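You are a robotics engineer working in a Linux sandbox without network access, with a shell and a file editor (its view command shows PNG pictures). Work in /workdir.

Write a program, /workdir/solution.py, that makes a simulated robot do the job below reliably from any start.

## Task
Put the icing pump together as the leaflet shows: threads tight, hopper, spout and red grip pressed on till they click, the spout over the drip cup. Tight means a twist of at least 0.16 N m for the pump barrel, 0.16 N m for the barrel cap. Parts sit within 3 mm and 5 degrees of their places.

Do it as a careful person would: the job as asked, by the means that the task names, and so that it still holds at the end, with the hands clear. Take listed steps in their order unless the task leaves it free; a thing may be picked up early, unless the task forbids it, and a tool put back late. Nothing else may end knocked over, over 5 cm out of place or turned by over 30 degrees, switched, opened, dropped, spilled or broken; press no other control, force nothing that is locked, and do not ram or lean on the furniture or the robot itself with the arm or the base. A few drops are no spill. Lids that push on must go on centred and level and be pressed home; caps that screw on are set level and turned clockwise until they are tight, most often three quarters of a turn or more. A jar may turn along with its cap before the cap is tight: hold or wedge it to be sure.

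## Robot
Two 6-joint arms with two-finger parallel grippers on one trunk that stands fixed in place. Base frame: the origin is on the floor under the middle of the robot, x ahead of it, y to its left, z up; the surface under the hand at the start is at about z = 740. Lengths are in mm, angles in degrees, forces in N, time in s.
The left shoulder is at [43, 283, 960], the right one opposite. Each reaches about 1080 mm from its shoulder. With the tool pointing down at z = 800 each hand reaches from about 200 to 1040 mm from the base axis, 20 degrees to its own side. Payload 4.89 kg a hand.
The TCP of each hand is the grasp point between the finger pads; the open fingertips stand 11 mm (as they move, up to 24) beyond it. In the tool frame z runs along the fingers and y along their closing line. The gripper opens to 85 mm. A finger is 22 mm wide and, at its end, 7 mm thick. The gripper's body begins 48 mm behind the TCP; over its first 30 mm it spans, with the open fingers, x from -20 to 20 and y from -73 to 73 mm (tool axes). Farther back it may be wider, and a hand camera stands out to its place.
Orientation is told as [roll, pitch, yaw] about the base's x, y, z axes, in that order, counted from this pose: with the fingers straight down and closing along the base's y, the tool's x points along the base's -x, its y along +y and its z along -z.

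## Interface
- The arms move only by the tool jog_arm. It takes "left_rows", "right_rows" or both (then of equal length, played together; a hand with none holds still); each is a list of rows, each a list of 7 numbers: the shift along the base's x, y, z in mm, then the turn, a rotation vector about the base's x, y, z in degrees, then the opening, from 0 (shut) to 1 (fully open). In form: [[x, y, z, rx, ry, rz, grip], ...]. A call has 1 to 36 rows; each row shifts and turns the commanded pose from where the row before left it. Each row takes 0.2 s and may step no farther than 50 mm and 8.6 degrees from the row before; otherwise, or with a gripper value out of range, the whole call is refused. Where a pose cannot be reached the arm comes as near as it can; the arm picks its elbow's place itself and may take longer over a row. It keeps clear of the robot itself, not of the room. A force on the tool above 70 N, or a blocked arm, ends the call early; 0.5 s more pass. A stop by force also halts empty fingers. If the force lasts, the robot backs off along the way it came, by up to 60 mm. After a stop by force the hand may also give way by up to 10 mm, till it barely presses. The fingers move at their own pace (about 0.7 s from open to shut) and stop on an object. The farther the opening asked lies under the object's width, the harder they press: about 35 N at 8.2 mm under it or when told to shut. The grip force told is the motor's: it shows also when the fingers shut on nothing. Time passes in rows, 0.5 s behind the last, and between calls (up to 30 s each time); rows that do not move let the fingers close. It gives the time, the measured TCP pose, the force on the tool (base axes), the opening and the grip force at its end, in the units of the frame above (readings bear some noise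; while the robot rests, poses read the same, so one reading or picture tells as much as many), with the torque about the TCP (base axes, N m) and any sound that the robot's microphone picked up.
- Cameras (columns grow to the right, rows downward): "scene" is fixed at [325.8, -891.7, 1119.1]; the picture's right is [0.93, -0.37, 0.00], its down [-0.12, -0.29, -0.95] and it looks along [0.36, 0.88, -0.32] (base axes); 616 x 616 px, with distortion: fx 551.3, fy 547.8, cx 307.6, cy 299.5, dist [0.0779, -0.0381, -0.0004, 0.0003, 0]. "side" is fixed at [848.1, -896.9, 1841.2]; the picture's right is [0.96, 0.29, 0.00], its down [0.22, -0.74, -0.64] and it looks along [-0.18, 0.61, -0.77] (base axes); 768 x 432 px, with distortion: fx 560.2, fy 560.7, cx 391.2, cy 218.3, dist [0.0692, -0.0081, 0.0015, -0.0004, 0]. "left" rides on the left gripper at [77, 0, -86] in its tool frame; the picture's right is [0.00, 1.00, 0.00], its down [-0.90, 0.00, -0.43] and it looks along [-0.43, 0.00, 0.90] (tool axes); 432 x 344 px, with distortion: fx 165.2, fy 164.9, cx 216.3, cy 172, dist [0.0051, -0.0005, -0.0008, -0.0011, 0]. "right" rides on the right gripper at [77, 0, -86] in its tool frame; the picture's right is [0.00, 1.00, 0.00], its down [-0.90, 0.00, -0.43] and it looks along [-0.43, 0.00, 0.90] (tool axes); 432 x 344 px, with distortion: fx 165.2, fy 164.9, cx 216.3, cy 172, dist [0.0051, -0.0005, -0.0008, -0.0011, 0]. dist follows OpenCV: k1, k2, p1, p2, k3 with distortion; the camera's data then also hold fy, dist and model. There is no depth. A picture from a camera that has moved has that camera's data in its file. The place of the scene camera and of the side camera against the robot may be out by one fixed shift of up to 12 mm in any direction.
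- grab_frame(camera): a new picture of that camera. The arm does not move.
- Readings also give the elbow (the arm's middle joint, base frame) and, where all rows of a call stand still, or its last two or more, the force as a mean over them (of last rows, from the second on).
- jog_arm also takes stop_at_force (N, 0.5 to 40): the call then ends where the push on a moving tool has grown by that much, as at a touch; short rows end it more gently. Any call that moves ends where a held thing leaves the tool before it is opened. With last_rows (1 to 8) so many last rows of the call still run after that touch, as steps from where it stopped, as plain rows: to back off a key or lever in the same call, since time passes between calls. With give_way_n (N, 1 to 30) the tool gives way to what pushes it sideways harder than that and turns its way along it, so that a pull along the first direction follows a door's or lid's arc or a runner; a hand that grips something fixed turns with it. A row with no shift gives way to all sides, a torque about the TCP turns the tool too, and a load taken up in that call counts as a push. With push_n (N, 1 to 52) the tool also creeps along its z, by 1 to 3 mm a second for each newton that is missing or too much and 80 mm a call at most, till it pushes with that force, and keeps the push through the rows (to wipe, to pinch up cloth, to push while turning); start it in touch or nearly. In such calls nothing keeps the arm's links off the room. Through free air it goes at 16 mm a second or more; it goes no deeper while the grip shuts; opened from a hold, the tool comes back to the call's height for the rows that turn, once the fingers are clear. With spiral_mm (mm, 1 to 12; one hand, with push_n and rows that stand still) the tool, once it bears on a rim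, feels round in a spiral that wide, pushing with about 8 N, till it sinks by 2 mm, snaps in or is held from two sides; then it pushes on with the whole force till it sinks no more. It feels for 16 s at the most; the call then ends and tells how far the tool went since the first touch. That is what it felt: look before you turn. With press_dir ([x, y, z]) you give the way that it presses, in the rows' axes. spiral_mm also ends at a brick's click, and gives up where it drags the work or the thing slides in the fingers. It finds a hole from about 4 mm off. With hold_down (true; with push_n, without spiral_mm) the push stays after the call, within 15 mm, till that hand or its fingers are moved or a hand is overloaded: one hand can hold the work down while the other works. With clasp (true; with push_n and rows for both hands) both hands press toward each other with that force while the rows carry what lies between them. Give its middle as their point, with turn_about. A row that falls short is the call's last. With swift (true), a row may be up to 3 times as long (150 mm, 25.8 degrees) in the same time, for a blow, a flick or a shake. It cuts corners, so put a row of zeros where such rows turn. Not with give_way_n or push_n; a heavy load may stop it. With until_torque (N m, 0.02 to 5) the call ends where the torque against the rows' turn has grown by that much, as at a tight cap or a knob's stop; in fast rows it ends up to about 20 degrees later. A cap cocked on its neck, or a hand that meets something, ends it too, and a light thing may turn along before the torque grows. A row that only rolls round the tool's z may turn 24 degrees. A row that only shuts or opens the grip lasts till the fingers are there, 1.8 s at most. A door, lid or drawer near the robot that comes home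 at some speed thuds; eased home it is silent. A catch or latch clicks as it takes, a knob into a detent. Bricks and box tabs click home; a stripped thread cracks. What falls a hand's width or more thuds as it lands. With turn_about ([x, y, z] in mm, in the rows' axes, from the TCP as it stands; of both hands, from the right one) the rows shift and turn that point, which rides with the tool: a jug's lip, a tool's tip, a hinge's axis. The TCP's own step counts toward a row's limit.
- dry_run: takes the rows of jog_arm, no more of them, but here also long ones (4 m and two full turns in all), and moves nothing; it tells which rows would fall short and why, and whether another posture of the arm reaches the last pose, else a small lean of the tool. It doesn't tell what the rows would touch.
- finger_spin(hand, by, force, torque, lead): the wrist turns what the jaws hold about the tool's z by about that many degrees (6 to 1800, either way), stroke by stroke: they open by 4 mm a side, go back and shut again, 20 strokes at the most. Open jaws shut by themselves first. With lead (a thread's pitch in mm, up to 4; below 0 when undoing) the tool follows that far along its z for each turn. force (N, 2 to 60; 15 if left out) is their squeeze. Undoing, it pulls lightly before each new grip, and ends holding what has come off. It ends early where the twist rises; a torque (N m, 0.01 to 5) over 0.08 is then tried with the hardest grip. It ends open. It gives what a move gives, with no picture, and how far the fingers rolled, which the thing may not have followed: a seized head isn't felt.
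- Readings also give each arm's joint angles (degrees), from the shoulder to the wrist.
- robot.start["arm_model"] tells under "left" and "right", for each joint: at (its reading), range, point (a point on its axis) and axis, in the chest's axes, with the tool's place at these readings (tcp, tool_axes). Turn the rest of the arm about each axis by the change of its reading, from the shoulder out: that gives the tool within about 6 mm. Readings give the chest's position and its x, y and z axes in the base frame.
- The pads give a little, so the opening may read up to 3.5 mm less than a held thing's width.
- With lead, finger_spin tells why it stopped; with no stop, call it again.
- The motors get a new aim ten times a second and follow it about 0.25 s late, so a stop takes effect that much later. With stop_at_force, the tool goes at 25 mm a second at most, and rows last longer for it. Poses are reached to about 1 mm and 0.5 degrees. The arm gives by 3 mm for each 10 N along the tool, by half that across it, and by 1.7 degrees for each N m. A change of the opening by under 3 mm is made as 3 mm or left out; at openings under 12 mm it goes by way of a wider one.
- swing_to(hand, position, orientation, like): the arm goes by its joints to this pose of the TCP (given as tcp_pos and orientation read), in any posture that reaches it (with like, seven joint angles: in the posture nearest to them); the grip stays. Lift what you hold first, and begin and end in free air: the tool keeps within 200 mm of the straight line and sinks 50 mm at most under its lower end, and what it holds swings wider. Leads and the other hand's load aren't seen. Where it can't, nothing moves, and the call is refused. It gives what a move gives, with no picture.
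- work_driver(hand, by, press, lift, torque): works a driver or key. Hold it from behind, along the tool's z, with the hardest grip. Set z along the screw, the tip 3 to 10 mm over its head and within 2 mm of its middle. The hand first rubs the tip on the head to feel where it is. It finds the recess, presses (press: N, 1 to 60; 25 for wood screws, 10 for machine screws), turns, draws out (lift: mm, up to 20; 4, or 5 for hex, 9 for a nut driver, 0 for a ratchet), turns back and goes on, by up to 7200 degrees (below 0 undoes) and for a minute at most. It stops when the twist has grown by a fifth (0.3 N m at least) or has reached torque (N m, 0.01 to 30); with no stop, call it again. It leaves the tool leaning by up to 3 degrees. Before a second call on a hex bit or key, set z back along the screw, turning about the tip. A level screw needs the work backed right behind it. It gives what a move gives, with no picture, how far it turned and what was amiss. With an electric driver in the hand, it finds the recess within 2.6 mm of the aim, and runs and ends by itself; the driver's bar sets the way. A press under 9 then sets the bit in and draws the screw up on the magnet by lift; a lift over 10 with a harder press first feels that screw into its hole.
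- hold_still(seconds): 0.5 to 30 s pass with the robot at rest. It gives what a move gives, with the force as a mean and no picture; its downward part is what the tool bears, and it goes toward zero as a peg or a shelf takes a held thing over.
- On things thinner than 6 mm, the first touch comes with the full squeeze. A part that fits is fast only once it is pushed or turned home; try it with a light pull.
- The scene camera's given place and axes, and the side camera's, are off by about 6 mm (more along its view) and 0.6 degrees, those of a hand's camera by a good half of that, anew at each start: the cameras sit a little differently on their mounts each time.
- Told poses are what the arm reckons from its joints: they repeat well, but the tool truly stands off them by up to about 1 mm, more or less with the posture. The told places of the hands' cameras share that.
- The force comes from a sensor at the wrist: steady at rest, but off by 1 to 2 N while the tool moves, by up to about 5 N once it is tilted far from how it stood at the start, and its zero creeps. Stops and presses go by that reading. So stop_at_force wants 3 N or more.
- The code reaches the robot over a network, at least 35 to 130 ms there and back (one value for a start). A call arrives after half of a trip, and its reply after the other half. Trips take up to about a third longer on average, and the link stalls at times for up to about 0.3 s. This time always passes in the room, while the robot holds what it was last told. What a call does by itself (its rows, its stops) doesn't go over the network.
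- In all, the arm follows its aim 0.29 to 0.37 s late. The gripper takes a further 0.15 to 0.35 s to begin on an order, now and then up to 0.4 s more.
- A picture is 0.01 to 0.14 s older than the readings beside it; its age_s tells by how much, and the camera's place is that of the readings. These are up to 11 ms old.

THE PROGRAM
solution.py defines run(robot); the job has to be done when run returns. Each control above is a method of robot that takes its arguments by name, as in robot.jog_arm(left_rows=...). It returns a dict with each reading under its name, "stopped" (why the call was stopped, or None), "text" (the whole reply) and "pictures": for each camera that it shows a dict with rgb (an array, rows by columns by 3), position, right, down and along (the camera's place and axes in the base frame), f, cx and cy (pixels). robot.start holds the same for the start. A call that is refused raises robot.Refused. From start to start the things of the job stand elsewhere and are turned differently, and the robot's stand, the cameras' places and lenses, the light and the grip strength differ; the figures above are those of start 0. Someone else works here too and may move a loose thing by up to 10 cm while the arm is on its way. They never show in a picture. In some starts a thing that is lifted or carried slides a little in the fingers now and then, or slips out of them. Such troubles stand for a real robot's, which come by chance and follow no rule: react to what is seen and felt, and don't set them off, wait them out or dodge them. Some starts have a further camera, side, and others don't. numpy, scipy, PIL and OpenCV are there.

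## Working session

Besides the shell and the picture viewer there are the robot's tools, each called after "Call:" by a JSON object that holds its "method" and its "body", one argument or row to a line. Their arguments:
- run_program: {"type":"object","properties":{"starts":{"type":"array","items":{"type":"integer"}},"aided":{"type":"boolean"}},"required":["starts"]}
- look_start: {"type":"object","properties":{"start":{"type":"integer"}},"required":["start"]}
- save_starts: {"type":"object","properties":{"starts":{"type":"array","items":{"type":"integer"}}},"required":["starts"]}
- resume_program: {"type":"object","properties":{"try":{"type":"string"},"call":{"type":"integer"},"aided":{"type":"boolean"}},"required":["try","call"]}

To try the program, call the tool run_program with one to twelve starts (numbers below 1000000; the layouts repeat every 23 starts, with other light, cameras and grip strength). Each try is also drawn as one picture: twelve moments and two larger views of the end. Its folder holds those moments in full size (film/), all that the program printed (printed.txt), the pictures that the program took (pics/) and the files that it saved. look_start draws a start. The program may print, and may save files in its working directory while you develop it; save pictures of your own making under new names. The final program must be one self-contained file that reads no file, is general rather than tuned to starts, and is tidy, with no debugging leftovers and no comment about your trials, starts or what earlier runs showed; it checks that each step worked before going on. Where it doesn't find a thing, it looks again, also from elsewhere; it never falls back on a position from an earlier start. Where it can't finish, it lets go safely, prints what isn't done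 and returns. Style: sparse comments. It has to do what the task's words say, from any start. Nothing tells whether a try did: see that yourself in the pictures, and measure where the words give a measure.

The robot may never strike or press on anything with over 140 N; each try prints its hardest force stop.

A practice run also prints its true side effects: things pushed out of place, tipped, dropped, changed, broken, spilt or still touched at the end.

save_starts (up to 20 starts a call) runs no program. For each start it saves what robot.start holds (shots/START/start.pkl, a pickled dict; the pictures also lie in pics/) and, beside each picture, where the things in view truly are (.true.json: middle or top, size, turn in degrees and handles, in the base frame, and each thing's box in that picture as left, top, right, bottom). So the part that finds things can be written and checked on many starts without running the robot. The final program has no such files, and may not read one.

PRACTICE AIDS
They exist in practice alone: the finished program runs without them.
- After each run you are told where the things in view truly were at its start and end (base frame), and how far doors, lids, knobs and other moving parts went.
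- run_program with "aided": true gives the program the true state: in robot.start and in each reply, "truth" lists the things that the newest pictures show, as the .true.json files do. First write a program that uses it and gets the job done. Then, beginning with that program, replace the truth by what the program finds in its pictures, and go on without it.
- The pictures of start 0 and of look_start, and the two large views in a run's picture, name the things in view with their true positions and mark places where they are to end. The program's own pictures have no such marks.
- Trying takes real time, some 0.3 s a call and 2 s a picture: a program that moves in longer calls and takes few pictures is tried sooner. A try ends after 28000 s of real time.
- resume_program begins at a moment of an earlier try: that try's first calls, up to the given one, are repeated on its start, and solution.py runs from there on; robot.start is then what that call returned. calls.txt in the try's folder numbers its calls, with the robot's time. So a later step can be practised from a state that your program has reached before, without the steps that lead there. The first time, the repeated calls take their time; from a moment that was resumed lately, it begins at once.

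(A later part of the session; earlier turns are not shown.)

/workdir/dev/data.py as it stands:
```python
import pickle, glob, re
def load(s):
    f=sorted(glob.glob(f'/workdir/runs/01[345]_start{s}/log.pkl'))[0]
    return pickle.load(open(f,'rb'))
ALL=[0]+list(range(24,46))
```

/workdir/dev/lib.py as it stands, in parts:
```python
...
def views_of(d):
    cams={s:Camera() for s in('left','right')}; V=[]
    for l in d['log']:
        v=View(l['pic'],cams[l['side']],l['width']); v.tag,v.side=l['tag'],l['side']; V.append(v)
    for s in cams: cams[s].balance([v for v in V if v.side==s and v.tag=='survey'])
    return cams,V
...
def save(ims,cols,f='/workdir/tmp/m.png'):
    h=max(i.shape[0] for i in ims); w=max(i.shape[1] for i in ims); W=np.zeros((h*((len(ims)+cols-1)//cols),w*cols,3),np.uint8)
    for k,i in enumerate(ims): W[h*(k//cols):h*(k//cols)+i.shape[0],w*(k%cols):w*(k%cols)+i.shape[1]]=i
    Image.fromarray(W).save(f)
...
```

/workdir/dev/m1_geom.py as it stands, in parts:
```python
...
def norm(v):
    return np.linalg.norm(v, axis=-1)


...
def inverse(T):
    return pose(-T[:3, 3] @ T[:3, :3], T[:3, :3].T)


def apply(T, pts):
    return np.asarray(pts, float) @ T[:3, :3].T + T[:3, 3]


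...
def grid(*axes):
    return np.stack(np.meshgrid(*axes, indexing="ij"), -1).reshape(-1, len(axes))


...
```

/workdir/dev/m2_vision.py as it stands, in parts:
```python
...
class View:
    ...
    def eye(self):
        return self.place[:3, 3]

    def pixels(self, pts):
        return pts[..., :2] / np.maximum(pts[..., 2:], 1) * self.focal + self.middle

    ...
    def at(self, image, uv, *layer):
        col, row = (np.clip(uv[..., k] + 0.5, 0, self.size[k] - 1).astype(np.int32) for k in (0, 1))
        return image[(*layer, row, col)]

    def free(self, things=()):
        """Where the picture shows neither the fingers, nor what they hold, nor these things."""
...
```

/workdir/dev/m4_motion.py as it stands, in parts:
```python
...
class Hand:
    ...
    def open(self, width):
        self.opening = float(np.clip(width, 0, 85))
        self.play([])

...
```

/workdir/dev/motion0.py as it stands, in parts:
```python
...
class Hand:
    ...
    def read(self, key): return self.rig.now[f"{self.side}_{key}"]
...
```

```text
truly, at the start (base frame, mm): pump base middle [714.0, 98.0, 777.0], turned 161.0 degrees; inlet valve middle [587.0, 296.0, 769.0], turned 27.0 degrees; outlet valve middle [699.0, 265.0, 769.0], turned 81.0 degrees; gasket ring middle [708.0, 504.0, 754.0], turned 27.0 degrees; hopper lid middle [545.0, 419.0, 761.0], turned 113.0 degrees; drip cup middle [797.0, 307.0, 765.0], turned -90.0 degrees; piston middle [663.0, -269.0, 800.0], turned 49.0 degrees; stroke collar middle [597.0, -232.0, 757.0], turned 0.0 degrees; hopper middle [796.0, 395.0, 794.0], turned -9.0 degrees; pump barrel middle [838.0, -190.0, 769.0], turned 61.0 degrees; barrel cap middle [560.0, -94.0, 758.0], turned 115.0 degrees; plunger grip middle [570.0, -393.0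, 755.0], turned -107.0 degrees; spout middle [807.0, -340.0, 755.0], turned -18.0 degrees; hopper board middle [713.0, 382.0, 751.0], turned -90.0 degrees; barrel board middle [695.0, -208.0, 756.0], turned -92.0 degrees
truly, at the end (base frame, mm): pump base middle [714.0, 98.0, 777.0], turned 161.0 degrees; inlet valve middle [778.0, 44.0, 809.0], turned 84.0 degrees; outlet valve middle [625.0, 98.0, 809.0], turned 51.0 degrees; gasket ring middle [778.0, 44.0, 794.0], turned -89.0 degrees; hopper lid middle [777.0, 44.0, 895.0], turned -41.0 degrees; drip cup middle [649.0, 170.0, 773.0], turned 70.0 degrees; piston middle [695.0, 74.0, 850.0], turned -12.0 degrees; stroke collar middle [695.0, 74.0, 878.0], turned -10.0 degrees; hopper middle [778.0, 44.0, 843.0], turned 162.0 degrees; pump barrel middle [695.0, 73.0, 828.0], turned 165.0 degrees; barrel cap middle [695.0, 73.0, 863.0], turned 69.0 degrees; plunger grip middle [695.0, 74.0, 903.0], turned 163.0 degrees; spout middle [635.0, 128.0, 830.0], turned 161.0 degrees; hopper board middle [713.0, 382.0, 751.0], turned -90.0 degrees
]
  [364 p107 1078s] gripped 10.10 35.70
  [368 p108 1086s] hover base base [712.9  99.6 780.5] t0 {err [-1.1  1.6  3.5] 0} 0.56 [-0.59 -0.92] 1.14
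  [368 p108 1086s] in hand spout [634.9 133.3 884.4] t1 {err [-0.1  3.3 -4.6] 1} 0.32 0.37 [-1.62  0.02  4.7 ] [-0.    0.62  0.01] 6.02
  [370 p108 1094s] down 0.40 [-0.75  0.43]
  [371 p108 1096s] heard snap
  [371 p108 1096s] pushed 24 2 869.20 10.10
  [376 p109 1103s] sits spout [635.  130.2 828.8] t0 {err [-0.   2.2 -1.2] 0} False 0.41 [-0.42  0.77 -0.85] 1.56 0.97
  [376 p109 1103s] ===== hopper
  [384 p112 1129s] base base [714.2  99.3 780.5] t0 {err [0.2 1.3 3.5] 0} 0.59 [ 0.74 -1.24]
  [390 p115 1144s] track hopper [795.6 396.1 794.2] t0 {err [-0.4  1.1  0.2] 0} [0.67 0.67 0.30 0.29 0.15 0.08] True
  [390 p115 1144s] plan left [-11.80 [4.80 60 88 -42 None 0] 20.80 True 0.00 180.00 [777.84  45.06 800.28] 0.02]
  [393 p116 1151s] pre-grasp hopper [795.4 396.2 794.2] t0 {err [-0.6  1.2  0.2] 0} 0.59 [-0.15  0.08  0.  ]
  [396 p116 1158s] gripped 5.20 33.40
  [400 p117 1168s] hover base base [715.6  99.2 780.5] t0 {err [1.6 1.2 3.5] 0} 0.49 [ 1.35 -0.05] 1.61
  [400 p117 1168s] in hand hopper [778.7  45.8 895. ] t1 {err [-0.3  0.8 -0. ] 1} 0.43 0.47 [-0.64 -0.02  0.07] [-0.01 -0.62 -0.  ] 0.72
  [402 p117 1174s] down 0.29 [-0.57  0.45]
  [408 p117 1186s] touch [ 0.34 -0.25  0.2 ]
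  [409 p117 1189s] heard snap
  [409 p117 1189s] pushed 24 3 900.90 76.60
  [410 p117 1190s] stopped stopped in row 4 (left hand): the held thing left the tool; the commanded pose is now the measured one
  [412 p118 1192s] sits hopper [778.   44.4 845. ] t1 {err [0.  0.4 2. ] 1} False 0.55 [-0.16  0.22  1.91] 2.04 0.60
  [412 p118 1192s] ===== lid
  [419 p121 1210s] track lid [545.  420.2 759.1] t9 {err [ 0.   1.2 -1.9] 0} [0.60 0.60 0.24 0.22 0.15 0.24] False
  [419 p121 1210s] plan left [-8.90 [19.60 13 30 0 None 0] 35.60 True 0.00 170.98 [777.86  45.05 879.98] 0.02]
  [422 p122 1218s] pre-grasp lid [544.7 420.2 758.9] t9 {err [-0.3  1.2 -2.1] 0} 0.65 [-0.28 -0.04 -0.2 ]
  [425 p122 1225s] gripped 19.60 35.30
  [429 p123 1235s] hover base base [714.7  99.3 780.5] t0 {err [0.7 1.3 3.5] 0} 0.56 [0.5  0.03] 0.62
  [429 p123 1235s] in hand lid [777.6  45.7 922.9] t0 {err [ 0.6  0.7 -2.1] 0} 0.42 0.52 [-0.61 -0.07  0.1 ] [ 0.02 -0.11  0.  ] 0.64
  [431 p123 1240s] down -1.46 [-0.39 -0.03]
  [434 p124 1243s] sits lid [777.6  45.3 894.5] t0 {err [ 0.6  1.3 -0.5] 0} False 0.52 [ 0.36 -0.23 -0.46] 0.58 0.42
The pump is assembled. cpu 111

start 30: the program ran to its end; ended at 1220 s after 428 calls; force stops 0; side effects: none; picture: runs/017_start30/film.png
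truly, at the start (base frame, mm): pump base middle [606.0, 17.0, 777.0], turned -76.0 degrees; inlet valve middle [494.0, 206.0, 759.0], turned -31.0 degrees; outlet valve middle [714.0, 235.0, 769.0], turned 126.0 degrees; gasket ring middle [670.0, 316.0, 754.0], turned -91.0 degrees; hopper lid middle [529.0, 361.0, 763.0], turned -121.0 degrees; drip cup middle [758.0, 298.0, 765.0], turned -174.0 degrees; piston middle [729.0, -343.0, 800.0], turned 114.0 degrees; stroke collar middle [546.0, -296.0, 757.0], turned 113.0 degrees; hopper middle [687.0, 445.0, 794.0], turned -41.0 degrees; pump barrel middle [837.0, -426.0, 766.0], turned -108.0 degrees; barrel cap middle [777.0, -197.0, 758.0], turned 47.0 degrees; plunger grip middle [526.0, -480.0, 755.0], turned -110.0 degrees; spout middle [680.0, -428.0, 758.0], turned -122.0 degrees; barrel board middle [675.0, -280.0, 756.0], turned -90.0 degrees; hopper board middle [680.0, 330.0, 751.0], turned -91.0 degrees
truly, at the end (base frame, mm): pump base middle [606.0, 17.0, 777.0], turned -76.0 degrees; inlet valve middle [616.0, 100.0, 809.0], turned 127.0 degrees; outlet valve middle [656.0, -58.0, 809.0], turned -139.0 degrees; gasket ring middle [616.0, 100.0, 794.0], turned 131.0 degrees; hopper lid middle [616.0, 100.0, 895.0], turned 152.0 degrees; drip cup middle [583.0, -77.0, 773.0], turned -167.0 degrees; piston middle [638.0, 14.0, 850.0], turned -170.0 degrees; stroke collar middle [639.0, 14.0, 878.0], turned -79.0 degrees; hopper middle [616.0, 100.0, 843.0], turned -104.0 degrees; pump barrel middle [638.0, 14.0, 828.0], turned -94.0 degrees; barrel cap middle [638.0, 14.0, 863.0], turned 174.0 degrees; plunger grip middle [638.0, 14.0, 903.0], turned -175.0 degrees; spout middle [625.0,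 -66.0, 830.0], turned -76.0 degrees; hopper board middle [680.0, 330.0, 751.0], turned -91.0 degrees
gripped 9.90 39.10
  [360 p107 1066s] hover base base [607.   16.5 780.4] t0 {err [ 1.  -0.5  3.4] 0} 0.53 [0.12 0.02] 0.15
  [360 p107 1066s] in hand spout [625.9 -64.9 886.2] t0 {err [ 0.9  0.1 -3.8] 0} 0.33 0.40 [-1.36  0.04  3.56] [ 0.01 -0.15 -0.  ] 3.97
  [362 p107 1074s] down 0.00 [-0.41  0.42]
  [363 p107 1076s] heard snap
  [363 p107 1076s] pushed 24 2 869.40 9.90
  [368 p108 1083s] sits spout [625.  -66.1 829.2] t0 {err [-0.  -0.1 -0.8] 0} False 0.39 [-0.65 -0.33 -0.65] 0.80 0.17
  [368 p108 1083s] ===== hopper
  [376 p111 1105s] base base [606.6  16.8 780.4] t0 {err [ 0.6 -0.2  3.4] 0} 0.51 [-0.29  0.3 ]
  [382 p114 1121s] track hopper [687.5 445.5 794.2] t0 {err [0.5 0.5 0.2] 0} [0.52 0.51 0.24 0.23 0.05 0.07] True
  [382 p114 1121s] plan left [-11.80 [4.80 60 88 -42 None 0] 20.80 True 0.00 180.00 [616.03  99.83 800.31] 0.01]
  [385 p115 1127s] pre-grasp hopper [687.4 445.5 794.2] t0 {err [0.4 0.5 0.2] 0} 0.45 [-0.08  0.06  0.  ]
  [388 p115 1134s] gripped 4.80 35.90
  [392 p116 1142s] hover base base [606.6  18.3 780.4] t0 {err [0.6 1.3 3.4] 0} 0.43 [0.03 1.54] 1.85
  [392 p116 1142s] in hand hopper [614.4  98.4 893.1] t0 {err [-0.6 -0.6 -0.9] 0} 0.20 0.37 [-2.06 -0.03  1.1 ] [ 0.02 -0.48  0.  ] 2.43
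  [392 p116 1142s] SLID
  [394 p116 1148s] down -0.57 [ 0.95 -0.53]
  [401 p116 1162s] touch [ 0.29 -0.51  0.18]
  [402 p116 1164s] heard snap
  [402 p116 1164s] pushed 24 3 900.80 77.70
  [403 p116 1165s] stopped stopped in row 4 (left hand): the held thing left the tool; the commanded pose is now the measured one
  [405 p117 1166s] sits hopper [616.3  99.8 842.9] t0 {err [ 0.3 -0.2 -0.1] 0} False 0.41 [ 0.35  0.47 -0.21] 0.36 0.45
  [405 p117 1166s] ===== lid
  [412 p120 1182s] track lid [529.7 361.9 761.7] t13 {err [ 0.7  0.9 -1.3] -0} [0.53 0.54 0.19 0.17 0.08 0.17] False
  [412 p120 1182s] plan left [-8.80 [19.60 13 30 0 None 0] 35.60 True 0.00 167.12 [616.02  99.82 880.01] 0.01]
  [415 p121 1192s] pre-grasp lid [529.5 361.5 762. ] t13 {err [ 0.5  0.5 -1. ] 0} 0.61 [-0.08 -0.43  0.33]
  [418 p121 1198s] gripped 19.60 38.80
  [422 p122 1207s] hover base base [606.7  17.8 780.4] t0 {err [0.7 0.8 3.4] 0} 0.46 [0.11 1.06] 1.25
  [422 p122 1207s] in hand lid [615.6 100.  922.8] t0 {err [ 0.6  0.  -1.2] -1} 0.42 0.43 [ 0.1  -0.02  0.23] [ 0.    0.28 -0.  ] 0.46
  [424 p122 1211s] down -0.96 [0.42 0.16]
  [427 p123 1214s] sits lid [616.1 100.  894.6] t1 {err [ 0.1  0.  -0.4] 1} False 0.54 [-0.    0.11 -0.41] 0.46 0.72
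The pump is assembled. cpu 112
```

```bash
cd /workdir; sed -n '17,50p' runs/017_start41/printed.txt | cut -c1-250; ls runs/017_start41 runs/017_start41/film; for s in 17 28 32 43 44 45 27 34 36 26 30; do echo "== $s"; grep -E "^[a-z]|SPIRAL|SLID|thud|crack|REACH" runs/017_start$s/printed.txt | cut -c1-120 | sed 's/the commanded.*//' | tr '\n' ';' | cut -c1-900; echo; done
```

```text
  [68 p32 162s] guess barrel [ 816.6 -198.   771.2] t93 {err [ 0.6 -1.  -0.8] 1} [0.37 0.19 0.15 0.15 0.15 0.13]
  [68 p32 162s] guess spout [ 914.1 -341.6  753.8] t91 {err [ 0.1 -0.6  1.8] 1} [0.41 0.29 0.18 0.15 0.14 0.11]
  [68 p32 162s] ===== barrel
  [74 p35 206s] track barrel [ 816.8 -197.8  771.6] t93 {err [ 0.8 -0.8 -0.4] 1} [0.44 0.44 0.20 0.17 0.08 0.21] False
  [74 p35 206s] neighbour piston [ 726.8 -283.1  799.8] t0 {err [ 0.8 -0.1 -0.2] 0} [0.62] True
  [74 p35 206s] plan right [-1.60 [40 17 75 0 None 0] 56 False 55.00 141.97 [ 800. -520.  740.] 0.00]
  [77 p36 214s] pre-grasp barrel [ 815.7 -197.3  771.6] t92 {err [-0.3 -0.3 -0.4] 0} 0.43 [-1.1   0.38 -0.62]
  [80 p36 221s] gripped 39.90 30.30
  [84 p37 231s] in hand barrel [ 801.4 -520.1  818. ] t1 {err [ 0.4 -0.1 -1. ] 1} 0.33 0.40 [ 0.73 -0.02  1.64] [0.02 1.46 0.02] 1.99
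  [86 p37 236s] set down barrel [ 800.2 -520.7  776.8] t0 {err [ 0.2  0.3 -1.2] -1} [ 0.21 -0.79 -0.71]
  [89 p37 241s] heard thud, thud
  [90 p37 245s] heard thud
  [95 p40 256s] track barrel [ 715.9 -643.2  766. ] t94 {err [-51.1 664.8 744. ] 2} [0.03 0.21 0.15 0.14 0.14 0.15] False
  [140 p62 352s] guess barrel [ 449.7 -555.4  758.6] t95 {err [-317.3  752.6  736.6] 3} [0.14 0.13 0.13 0.11 0.08 0.06]
  [147 p65 376s] track barrel [ 411.4 -506.3  764.7] t85 {err [-355.6  801.7  742.7] -7} [0.05 0.19 0.17 0.11 0.07 0.11] False
  [154 p68 400s] track barrel [899.4 365.1 772.3] t109 {err [ 132.4 1673.1  750.3] 17} [0.05 0.20 0.18 0.14 0.13 0.14] False
  [160 p71 414s] track barrel [762.4 153.6 811.3] t93 {err [  -4.6 1461.6  789.3] 1} [0.02 0.25 0.22 0.20 0.13 0.20] False
  [166 p74 429s] track barrel [828.1  70.7 768.8] t110 {err [  61.1 1378.7  746.8] 18} [0.06 0.11 0.19 0.18 0.11 0.11 0.11] False
barrel: the barrel is not to be seen
  [174 p77 454s] track barrel [ 715.6 -643.   764.1] t96 {err [-51.4 665.  742.1] 4} [0.03 0.27 0.22 0.14 0.08 0.17] False
  [180 p80 470s] track barrel [ 675.3 -568.4  766.7] t101 {err [-91.7 739.6 744.7] 9} [0.03 0.21 0.16 0.13 0.10 0.08] False
  [225 p102 566s] guess barrel [854.9 242.3 768.9] t105 {err [  87.9 1550.3  746.9] 13} [0.32 0.19 0.16 0.13 0.06 0.04]
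  [231 p105 584s] track barrel [748.8 151.7 811.9] t93 {err [ -18.2 1459.7  789.9] 1} [0.05 0.19 0.18 0.14 0.14 0.12] False
  [237 p108 599s] track barrel [895.5 429.  766.6] t110 {err [ 128.5 1737.   744.6] 18} [0.07 0.18 0.16 0.15 0.07 0.07] False
  [244 p111 620s] track barrel [ 293.1 -706.6  760.6] t91 {err [-473.9  601.4  738.6] -1} [0.04 0.19 0.14 0.14 0.13 0.07] False
barrel: the barrel is not to be seen
  [251 p114 639s] track barrel [ 671.2 -567.3  763.2] t101 {err [-95.8 740.7 741.2] 9} [0.03 0.18 0.17 0.17 0.16 0.10] False
  [297 p136 736s] guess barrel [898.4 331.3 769.9] t101 {err [ 131.4 1639.3  747.9] 9} [0.22 0.21 0.20 0.14 0.11 0.07]
  [303 p139 755s] track barrel [896.  332.1 766.3] t105 {err [ 129.  1640.1  744.3] 13} [0.08 0.21 0.17 0.16 0.12 0.06] False
  [310 p142 776s] track barrel [ 442.6 -521.2  759.3] t87 {err [-324.4  786.8  737.3] -5} [0.05 0.12 0.11 0.09 0.07 0.03] False
  [316 p145 794s] track barrel [ 891.2 -282.3  758.5] t98 {err [ 124.2 1025.7  736.5] 6} [0.05 0.09 0.09 0.08 0.08 0.04] False
barrel: the barrel is not to be seen
  [323 p148 813s] track barrel [ 593.8 -537.4  780.1] t38 {err [-173.2  770.6  758.1] -54} [0.03 0.28 0.20 0.16 0.15 0.11] False
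  [329 p151 828s] track barrel [ 718.8 -545.7  760.4] t94 {err [-48.2 762.3 738.4] 2} [0.06 0.17 0.15 0.14 0.06 0.08] False
runs/017_start41:
calls.txt
film
film.png
log.pkl
pics
printed.txt
solution.py

runs/017_start41/film:
00_0s.png
01_43s.png
02_72s.png
03_125s.png
04_207s.png
05_298s.png
06_369s.png
07_521s.png
08_721s.png
09_949s.png
10_1055s.png
11_1181s.png
== 17
  [205 p68 641s] heard thud;grip: the grip slipped out;  [281 p101 806s] SLID;  [360 p121 1000s] SLID;  [365 p121 1011s] SPIRAL stopped in row 3 (left hand): it sank and bears again, or is held from two sides; the commande;  [385 p127 1056s] SLID;spout: the spout slipped out;  [520 p163 1393s] SPIRAL None 0.79 [1.21 1.82];

== 28
ring: it has moved;  [444 p135 1287s] SLID;

== 32
  [209 p66 686s] SPIRAL None 0.01 [-0.4  -1.48];  [288 p86 872s] SLID;  [293 p86 882s] SPIRAL stopped in row 3 (left hand): it sank and bears again, or is held from two sides; ;

== 43
  [179 p60 613s] SLID;  [375 p112 1089s] SLID;  [451 p131 1279s] SLID;

== 44
  [201 p65 688s] SLID;  [207 p65 715s] SPIRAL None 1.85 [-0.49  0.05];  [310 p92 954s] SLID;  [405 p118 1188s] SLID;hopper: it has moved;

== 45
  [160 p57 497s] SLID;  [416 p124 1206s] SLID;

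== 27
  [83 p37 229s] SLID;  [202 p64 616s] SPIRAL stopped in row 3 (right hand): it sank and bears again, or is held from two sides; ;

== 34
grip: it has moved;  [282 p90 887s] SLID;

== 36
  [84 p37 236s] SLID;  [429 p129 1232s] SLID;

== 26
  [83 p37 229s] SLID;  [131 p48 410s] SLID;  [154 p54 464s] SLID;  [180 p60 614s] SLID;  [187 p60 643s] SPIRAL None 2.05 [ 0.82 -2.07];  [190 p61 647s] SLID;  [195 p61 663s] SPIRAL stopped in row 3 (right hand): it sank and bears again, or is held from two sides; ;

== 30
  [203 p66 683s] SLID;  [265 p81 832s] SPIRAL stopped in row 3 (left hand): it sank and bears again, or is held from two sides; ;  [392 p116 1142s] SLID;
```

View /workdir/runs/017_start41/film.png

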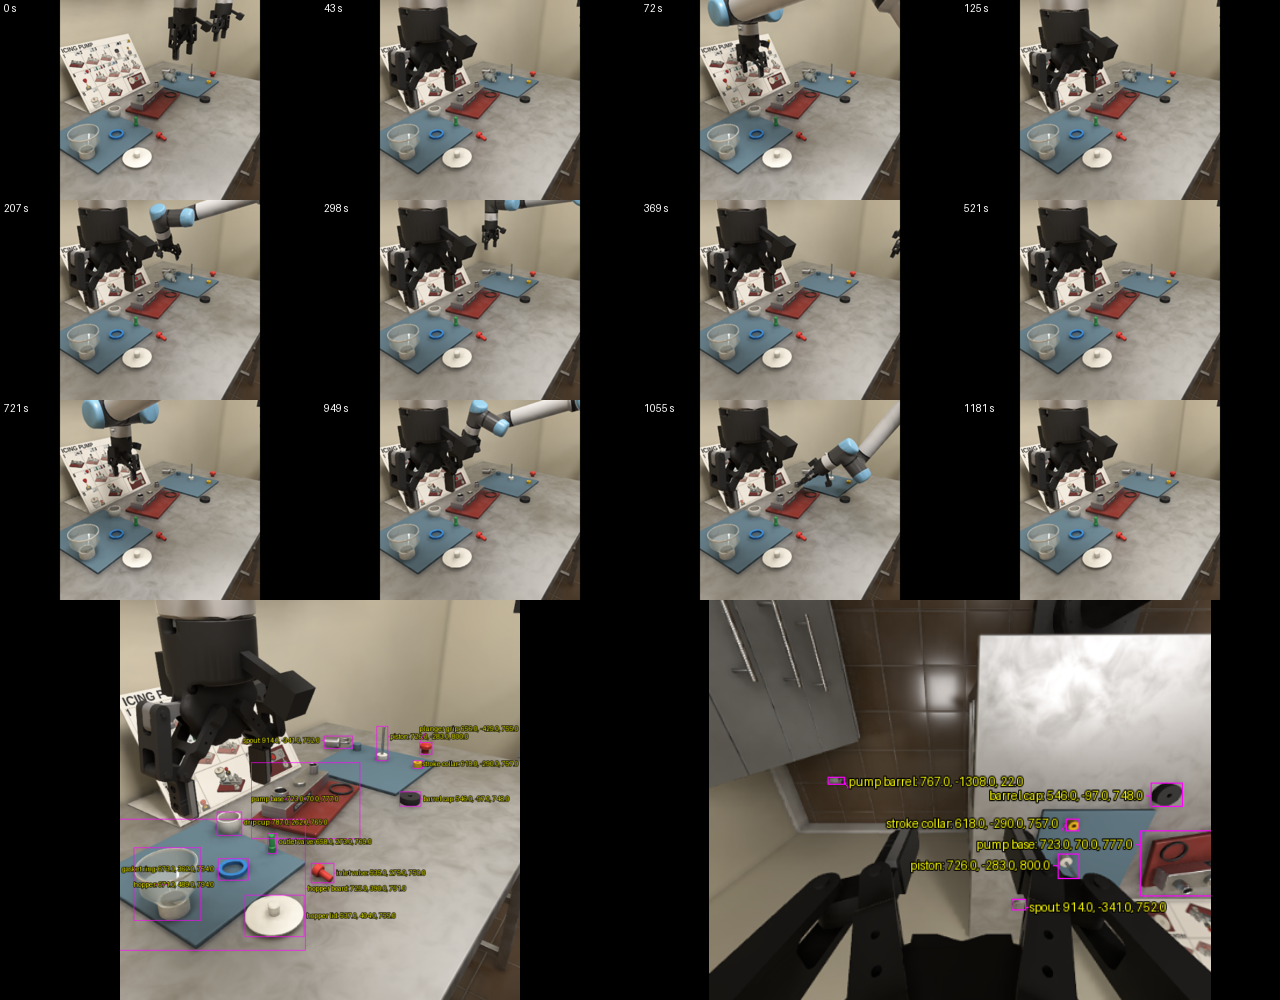

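```bash
cd /workdir; cat dev/lib.py | head -70; cat dev/mont.py; python - <<'E'
import pickle,cv2,numpy as np
L=pickle.load(open('runs/017_start41/log.pkl','rb'))['log']
P={e['n']:e for e in L if e['kind']=='pic'}
ims=[cv2.imdecode(P[n]['pic']['png'],1)[...,::-1] for n in (4,5,37,38,39,40)]
cv2.imwrite('tmp/m.png',np.vstack([np.hstack(ims[:3]),np.hstack(ims[3:])]))
E
```

```text
import sys, time, pickle, os
sys.path.insert(0,'/workdir/dev')
from data import *
for f in ('m1_geom','m2_vision','m3_things','m4_motion','m5_job','tail'): exec(compile(open(f'/workdir/dev/{f}.py').read(),f,'exec'))
from PIL import Image
NAMES={'barrel':'pump barrel','cap':'barrel cap','collar':'stroke collar','grip':'plunger grip','ring':'gasket ring','cup':'drip cup','lid':'hopper lid','base':'pump base','leaflet':'pump leaflet'}
def tname(n): return NAMES.get(n,n)
def views_of(d):
    cams={s:Camera() for s in('left','right')}; V=[]
    for l in d['log']:
        v=View(l['pic'],cams[l['side']],l['width']); v.tag,v.side=l['tag'],l['side']; V.append(v)
    for s in cams: cams[s].balance([v for v in V if v.side==s and v.tag=='survey'])
    return cams,V
def draw(v,items,scale=2,box=None,free=None):
    im=np.uint8(cv2.resize(v.rgb,None,fx=scale,fy=scale,interpolation=cv2.INTER_CUBIC).clip(0,1)*255)
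    if free is not None: im[cv2.resize(np.uint8(free),None,fx=scale,fy=scale,interpolation=cv2.INTER_NEAREST)==0,2]=120
    for sh,T in items:
        e=apply(inverse(T),v.eye); pts,_=sh.outline(e,norm(e-sh.centre)/165/scale*3); uv=v.project(apply(T,pts))
        for a,b in (uv+0.5)*scale-0.5:
            if 0<=a<im.shape[1]-1 and 0<=b<im.shape[0]-1: im[int(round(b)),int(round(a))]=(255,0,255)
    if box:
        c=np.clip(v.project(apply(items[0][1],items[0][0].centre))*scale,0,v.size*scale).astype(int); im=np.pad(im,((box,box),(box,box),(0,0)))[c[1]+box//2:c[1]+box+box//2,c[0]+box//2:c[0]+box+box//2]
    return im
def save(ims,cols,f='/workdir/tmp/m.png'):
    h=max(i.shape[0] for i in ims); w=max(i.shape[1] for i in ims); W=np.zeros((h*((len(ims)+cols-1)//cols),w*cols,3),np.uint8)
    for k,i in enumerate(ims): W[h*(k//cols):h*(k//cols)+i.shape[0],w*(k%cols):w*(k%cols)+i.shape[1]]=i
    Image.fromarray(W).save(f)
def spots_in(x0,x1,y0,y1,step=4,z=740.): return grid(np.arange(x0,x1,step),np.arange(y0,y1,step),[z])
np.set_printoptions(precision=2,suppress=True,linewidth=160)
import sys
from PIL import Image, ImageDraw
import os
def mont(files, out, cols=3, scale=1.0, crop=None):
    ims=[Image.open(f).convert('RGB') for f in files]
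    if crop: ims=[i.crop(crop) for i in ims]
    ims=[i.resize((int(i.width*scale),int(i.height*scale)),Image.BICUBIC) for i in ims]
    w=max(i.width for i in ims); h=max(i.height for i in ims)
    rows=(len(ims)+cols-1)//cols
    W=Image.new('RGB',(w*cols,h*rows))
    for k,i in enumerate(ims):
        ImageDraw.Draw(i).text((2,2),os.path.basename(files[k]),fill=(255,0,255))
        W.paste(i,(w*(k%cols),h*(k//cols)))
    W.save(out)
if __name__=='__main__':
    out=sys.argv[1]; cols=int(sys.argv[2]); scale=float(sys.argv[3]); fs=sys.argv[4:]; crop=None
    if fs[0].startswith('crop='): crop=tuple(map(int,fs[0][5:].split(','))); fs=fs[1:]
    mont(fs,out,cols,scale,crop)
```

View /workdir/tmp/m.png

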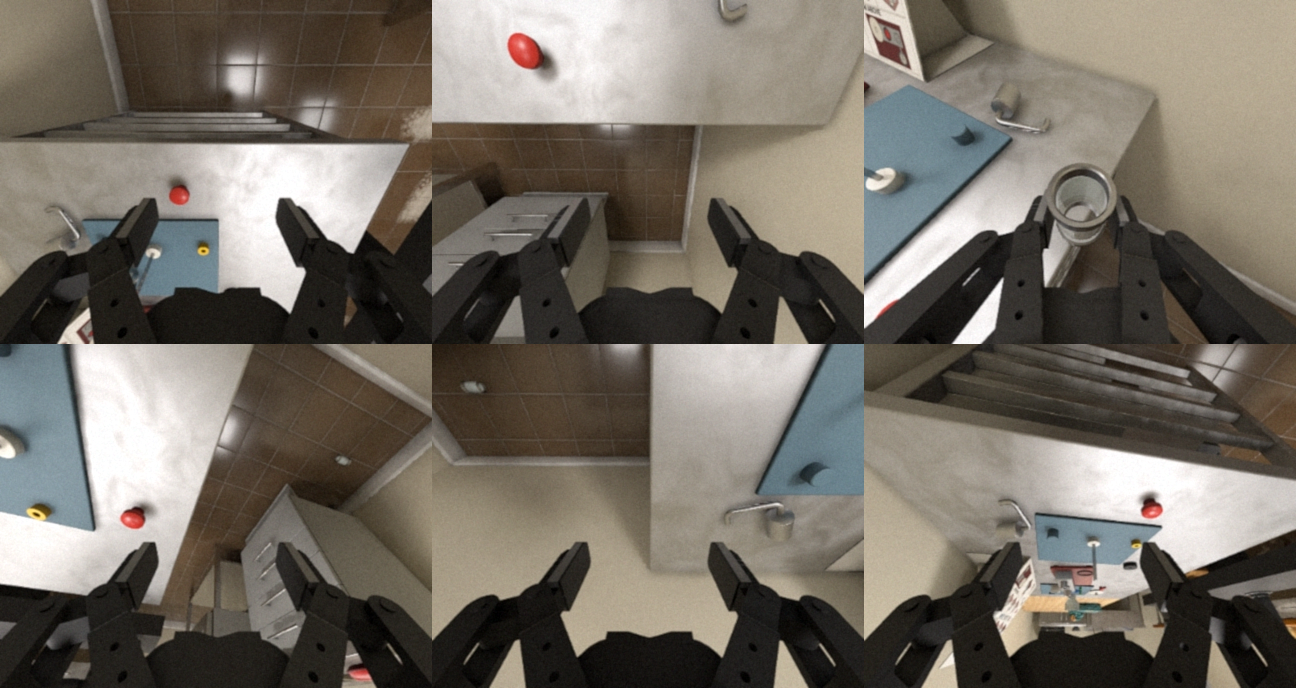

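```bash
cd /workdir; cat dev/data.py; cat dev/t_plan.py; cat dev/par.sh; cat dev/m2_vision.py | sed -n '85,200p'
```

```text
import pickle, glob, re
def load(s):
    f=sorted(glob.glob(f'/workdir/runs/01[345]_start{s}/log.pkl'))[0]
    return pickle.load(open(f,'rb'))
ALL=[0]+list(range(24,46))
"""kinematic dry test of the planner on the cached layouts"""
exec(open('/workdir/dev/lib.py').read())
class Mock:
    class Refused(Exception): pass
    def __init__(s,start): s.start=start; s.now=dict(start); s.T={}; s.rows=0
    def jog_arm(s,**k):
        for side in('left','right'):
            for r in k.get(side+'_rows',[]):
                assert norm(np.array(r[:3]))<=50 and norm(np.array(r[3:6]))<=8.6 and 0<=r[6]<=1,r
                R=turn(r[3:6])@Rotation.from_euler('xyz',s.now[side+'_orientation'],degrees=True).as_matrix()
                s.now[side+'_orientation']=Rotation.from_matrix(R).as_euler('xyz',degrees=True); s.now[side+'_tcp_pos']=np.array(s.now[side+'_tcp_pos'])+r[:3]; s.rows+=1
                h=[h for h in job.hands if h.side==side][0]
                s.now[side+'_width']=h.gripped if h.held else r[6]*85
        s.now['stopped']=None; return s.now
def load_job(s):
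    global job
    d=load(s); job=Job(Mock(d['start'])); c=pickle.load(open(f'/workdir/tmp/cal{s}.pkl','rb')); F=pickle.load(open(f'/workdir/tmp/fix{s}.pkl','rb')); P=pickle.load(open(f'/workdir/tmp/parts{s}.pkl','rb'))
    job.base.pose=c['right'][1]; job.leaflet.pose=F['leaflet']
    for b in job.boards: b.pose=F[b.name]
    for n,p in job.parts.items():
        T=P[n][0][1]; t=d['truth'][tname(n)]
        if p.reversible and T[2,2]<0: T=T@pose(2*p.shape.centre,DOWN)
        c=apply(T,[0,-32.5,39.5] if n=='spout' else p.shape.centre)
        if norm(c-t['centre'])>8:
            print('  fix',n); T=p.lying[0]; c=apply(T,[0,-32.5,39.5] if n=='spout' else p.shape.centre); T=shifted(T,t['centre']-c)
        p.pose=T
    return job
if __name__=='__main__':
  for s in map(int,sys.argv[1:]):
    job=load_job(s); line=f'{s}:'; t0=time.process_time()
    for n in SEATS:
        p=job.parts[n]; hand=fitter=job.fitter(p); job.base_seen_by=hand; line+=f' {n[:4]}'
        try:
            for k in range(4):
                hand=fitter if fitter.distance(p.middle) < (800 if tilt_of(p.pose) < 30 else 700) else job.nearest(p); line+=hand.side[0].upper(); job.park(job.other(hand)); room=job.room(); V=view_poses(hand,job.room(p),p.middle)
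                if len(V)<3: line+=f'(views {len(V)})'
                hand.open(85)
                for T in V: hand.travel(T,room)
                g=job.plan(hand,fitter,p)
                if not g: line+=' NONE!'; break
                hand.open(g.opening); T=p.pose@g.tool; hand.travel(backed(T,50),room); hand.go(T); hand.held,hand.hold,hand.gripped=p,inverse(g.tool),g.hold.width; hand.go(shifted(T,Z*45))
                if g.seats:
                    if g.cost>0: line+=f'[{g.cost:.0f}]'
                    hand.travel(shifted(g.goal@g.tool,Z*(SEATS[n].clear+22-SEATS[n].rest)),job.room()); hand.go(g.goal@g.tool); hand.let_go(g.hold.width+10); break
                line+=f'[{g.cost:.0f} w{g.hold.width:.0f} {180-tilt_of(T):.0f}/{180-tilt_of(g.goal@g.tool):.0f}{" LIE" if tilt_of(g.goal)>40 else " lean%.0f"%tilt_of(g.goal) if tilt_of(g.goal)>1 else ""}]'
                hand.travel(shifted(g.goal@g.tool,Z*40),job.room()); hand.go(g.goal@g.tool); hand.let_go(g.hold.width+10)
                if tilt_of(g.goal)<40: p.pose=pose([*p.pose[:2,3],job.floor(p.pose[None,:3,3])[0]],swing(p.pose[:3,2],Z)@p.pose[:3,:3])
        except Trouble as e: line+=f' TROUBLE({k}) {e}'; hand.held=None; hand.go(shifted(hand.aim,Z*50))
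        p.pose=job.on_seat(p,SEATS[n].home)
    print(line,f'rows {job.rig.robot.rows} t {time.process_time()-t0:.0f}',flush=True)
export OMP_NUM_THREADS=1 OPENBLAS_NUM_THREADS=1
python $1 0 24 25 26 27 28 29 30 31 32 33 34 > tmp/pa.txt 2>&1 & python $1 35 36 37 38 39 40 41 42 43 44 45 > tmp/pb.txt 2>&1; wait; cat tmp/pa.txt tmp/pb.txt
            e = apply(inverse(place), eye)
            c = (r0 + (r1 - r0) / (z1 - z0) * (e[2] - z0)) / max(np.hypot(e[0], e[1]), 1e-6)
            if abs(c) < 1:
                for t in np.arctan2(e[1], e[0]) + np.arccos(c) * np.array([1, -1]):
                    lines.append(apply(place, [[r * np.cos(t), r * np.sin(t), z] for r, z in ((r0, z0), (r1, z1))]))
        for a, b in np.array(lines).reshape(-1, 2, 3):
            n = int(round(norm(b - a) / gap))
            pts.append(a + np.outer((np.arange(n) + 0.5) / max(n, 1), b - a))
            ways.append(np.tile(unit(b - a), (n, 1)))
        pts, ways = np.vstack(pts), np.vstack(ways)
        rays = pts[:, None] + unit(eye - pts)[:, None] * np.cumsum(np.linspace(0.9, 5.0, 32))[:, None]
        seen = ~self.holds(rays).any(1)
        for shape, into in covers:
            seen[seen] = ~shape.holds(apply(into, rays[seen])).any(1)
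        return pts[seen], ways[seen]

    @cached_property
    def sketches(self):
        """Outlines of one length from all round, and a tree that picks one by the direction of view."""
        k = np.arange(200) + 0.5
        z = 1 - 2 * k / len(k)
        sides = np.c_[np.sqrt(1 - z * z) * np.cos(2.4 * k), np.sqrt(1 - z * z) * np.sin(2.4 * k), z]
        table = []
        for side in sides:
            edge = np.stack(self.outline(self.centre + side * 230, self.radius / 12))
            table.append(edge[:, np.linspace(0, edge.shape[1] - 1, 48).astype(int)])
        return cKDTree(sides), np.float32(table)


# ---------------------------------------------------------------- seeing

# ranges of hue, saturation and brightness
COLOURS = {
    "red": ((-16, 16), (0.4, 1), (0.15, 9)),
    "maroon": ((-20, 16), (0.2, 1), (0.15, 9)),
    "yellow": ((38, 60), (0.45, 1), (0.25, 9)),
    "green": ((110, 165), (0.33, 1), (0.1, 9)),
    "blue": ((200, 225), (0.44, 1), (0.2, 9)),
    "slate": ((185, 220), (0.15, 0.42), (0.2, 9)),
    "black": ((-60, 300), (0, 0.22), (0, 0.38)),
    "white": ((-60, 300), (0, 0.15), (0.36, 9)),
    "grey": ((-60, 300), (0, 0.2), (0.15, 9)),
}
MOUNT = pose([76.8, 0, -85.8], turn(Y * -25.49) @ turn(Z * 90))


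class Camera:
    """A hand camera's own faults: how far its mount is off, and its colour cast."""

    def __init__(self):
        self.error, self.white = np.eye(4), np.ones(3)

    def balance(self, views):
        px = np.vstack([v.rgb[:190:3, ::3].reshape(-1, 3) for v in views])
        px = px[(px.max(1) > 0.55) & (px.max(1) < 0.95) & (np.ptp(px, axis=1) < 0.25 * px.max(1))]
        if len(px) > 500:
            self.white = np.median(px / px.mean(1, keepdims=True), 0)


class View:
    """One picture of a hand camera, freed of distortion."""

    BINS = 8

    def __init__(self, picture, camera, width, held=()):
        self.camera, self.width, self.held, self.tints = camera, width, held, {}
        self.told = pose(picture["position"], Rotation.from_matrix(np.array([picture[k] for k in ("right", "down", "along")]).T).as_matrix())
        self.focal = np.float32([picture["f"], picture.get("fy", picture["f"])])
        self.middle = np.float32([picture["cx"], picture["cy"]])
        K = np.vstack([np.c_[np.diag(self.focal), self.middle], Z])
        self.size = np.array(picture["rgb"].shape[1::-1])
        maps = cv2.initUndistortRectifyMap(K, np.array(picture.get("dist", [0.0] * 5), float), None, K, tuple(self.size), cv2.CV_32FC1)
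        self.rgb = cv2.remap(np.float32(picture["rgb"]) / 255, *maps, cv2.INTER_CUBIC, borderMode=cv2.BORDER_REPLICATE).clip(0, 1)
        self.soft = cv2.GaussianBlur(np.sqrt(self.rgb), (0, 0), 0.6)

    @property
    def place(self):
        return self.told @ self.camera.error

    @property
    def eye(self):
        return self.place[:3, 3]

    def pixels(self, pts):
        return pts[..., :2] / np.maximum(pts[..., 2:], 1) * self.focal + self.middle

    def project(self, pts):
        return self.pixels(apply(inverse(self.place), pts))

    def at(self, image, uv, *layer):
        col, row = (np.clip(uv[..., k] + 0.5, 0, self.size[k] - 1).astype(np.int32) for k in (0, 1))
        return image[(*layer, row, col)]

    def free(self, things=()):
        """Where the picture shows neither the fingers, nor what they hold, nor these things."""
        mask = np.zeros(self.size[::-1], np.uint8)
        mask[3:280, 3:-3] = 1
        clouds = [apply(inverse(MOUNT @ self.camera.error), c) for c in [*finger_corners(self.width), *self.held]]
        for pts in clouds + [apply(inverse(self.place) @ t.pose, t.shape.hull) for t in things]:
            if (pts[:, 2] > 5).any():
                cv2.fillConvexPoly(mask, cv2.convexHull(np.int32(self.pixels(pts).clip(-2e4, 2e4).round())), 0)
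        return cv2.erode(mask, np.ones((5, 5), np.uint8)) > 0

    def tint(self, colour):
        if colour not in self.tints:
            hsv = cv2.cvtColor(np.float32(cv2.GaussianBlur(self.rgb, (0, 0), 0.7) / self.camera.white), cv2.COLOR_RGB2HSV)
            hsv[..., 0] = (hsv[..., 0] + 60) % 360 - 60
            low, high = np.array(COLOURS[colour]).T
            self.tints[colour] = ((hsv >= low) & (hsv <= high)).all(-1)
        return self.tints[colour]

    @cached_property
    def response(self):
        """For each direction, how near each pixel is to an edge that runs that way (in hundredths)."""
        gx, gy = (cv2.Sobel(self.soft, cv2.CV_32F, *d, scale=0.125) for d in ((1, 0), (0, 1)))
        a, b = dot(gx, gx) - dot(gy, gy), 2 * dot(gx, gy)
```

```bash
cd /workdir; cat > dev/t_map.py <<'E'
exec(open('/workdir/dev/lib.py').read())
ims=[]
xs=np.arange(1200,150,-5.); ys=np.arange(850,-850,-5.); G=grid(xs,ys,[740.])
for s in ALL:
    d=load(s); cams,V=views_of(d); acc=np.zeros((len(G),3)); w=np.zeros(len(G))+1e-12
    for v in V:
        if v.tag!='survey': continue
        P=apply(inverse(v.place),G); uv=v.pixels(P); ok=v.at(v.free(),uv)&(P[:,2]>20)
        k=ok*((v.eye[2]-740)/norm(G-v.eye))**8; acc+=k[:,None]*v.at(v.rgb,uv); w+=k
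    im=np.uint8((acc/w[:,None]).reshape(len(xs),len(ys),3)*255).copy()
    for y in(-500,500): im[::4,int((850-y)/5)]=(255,0,255)
    for x in(400,): im[int((1200-x)/5),::4]=(255,0,255)
    cv2.putText(im,str(s%23),(4,16),0,0.6,(255,255,0),2); ims.append(im)
save(ims,4)
E
python dev/t_map.py
```

```text
(no output)
```

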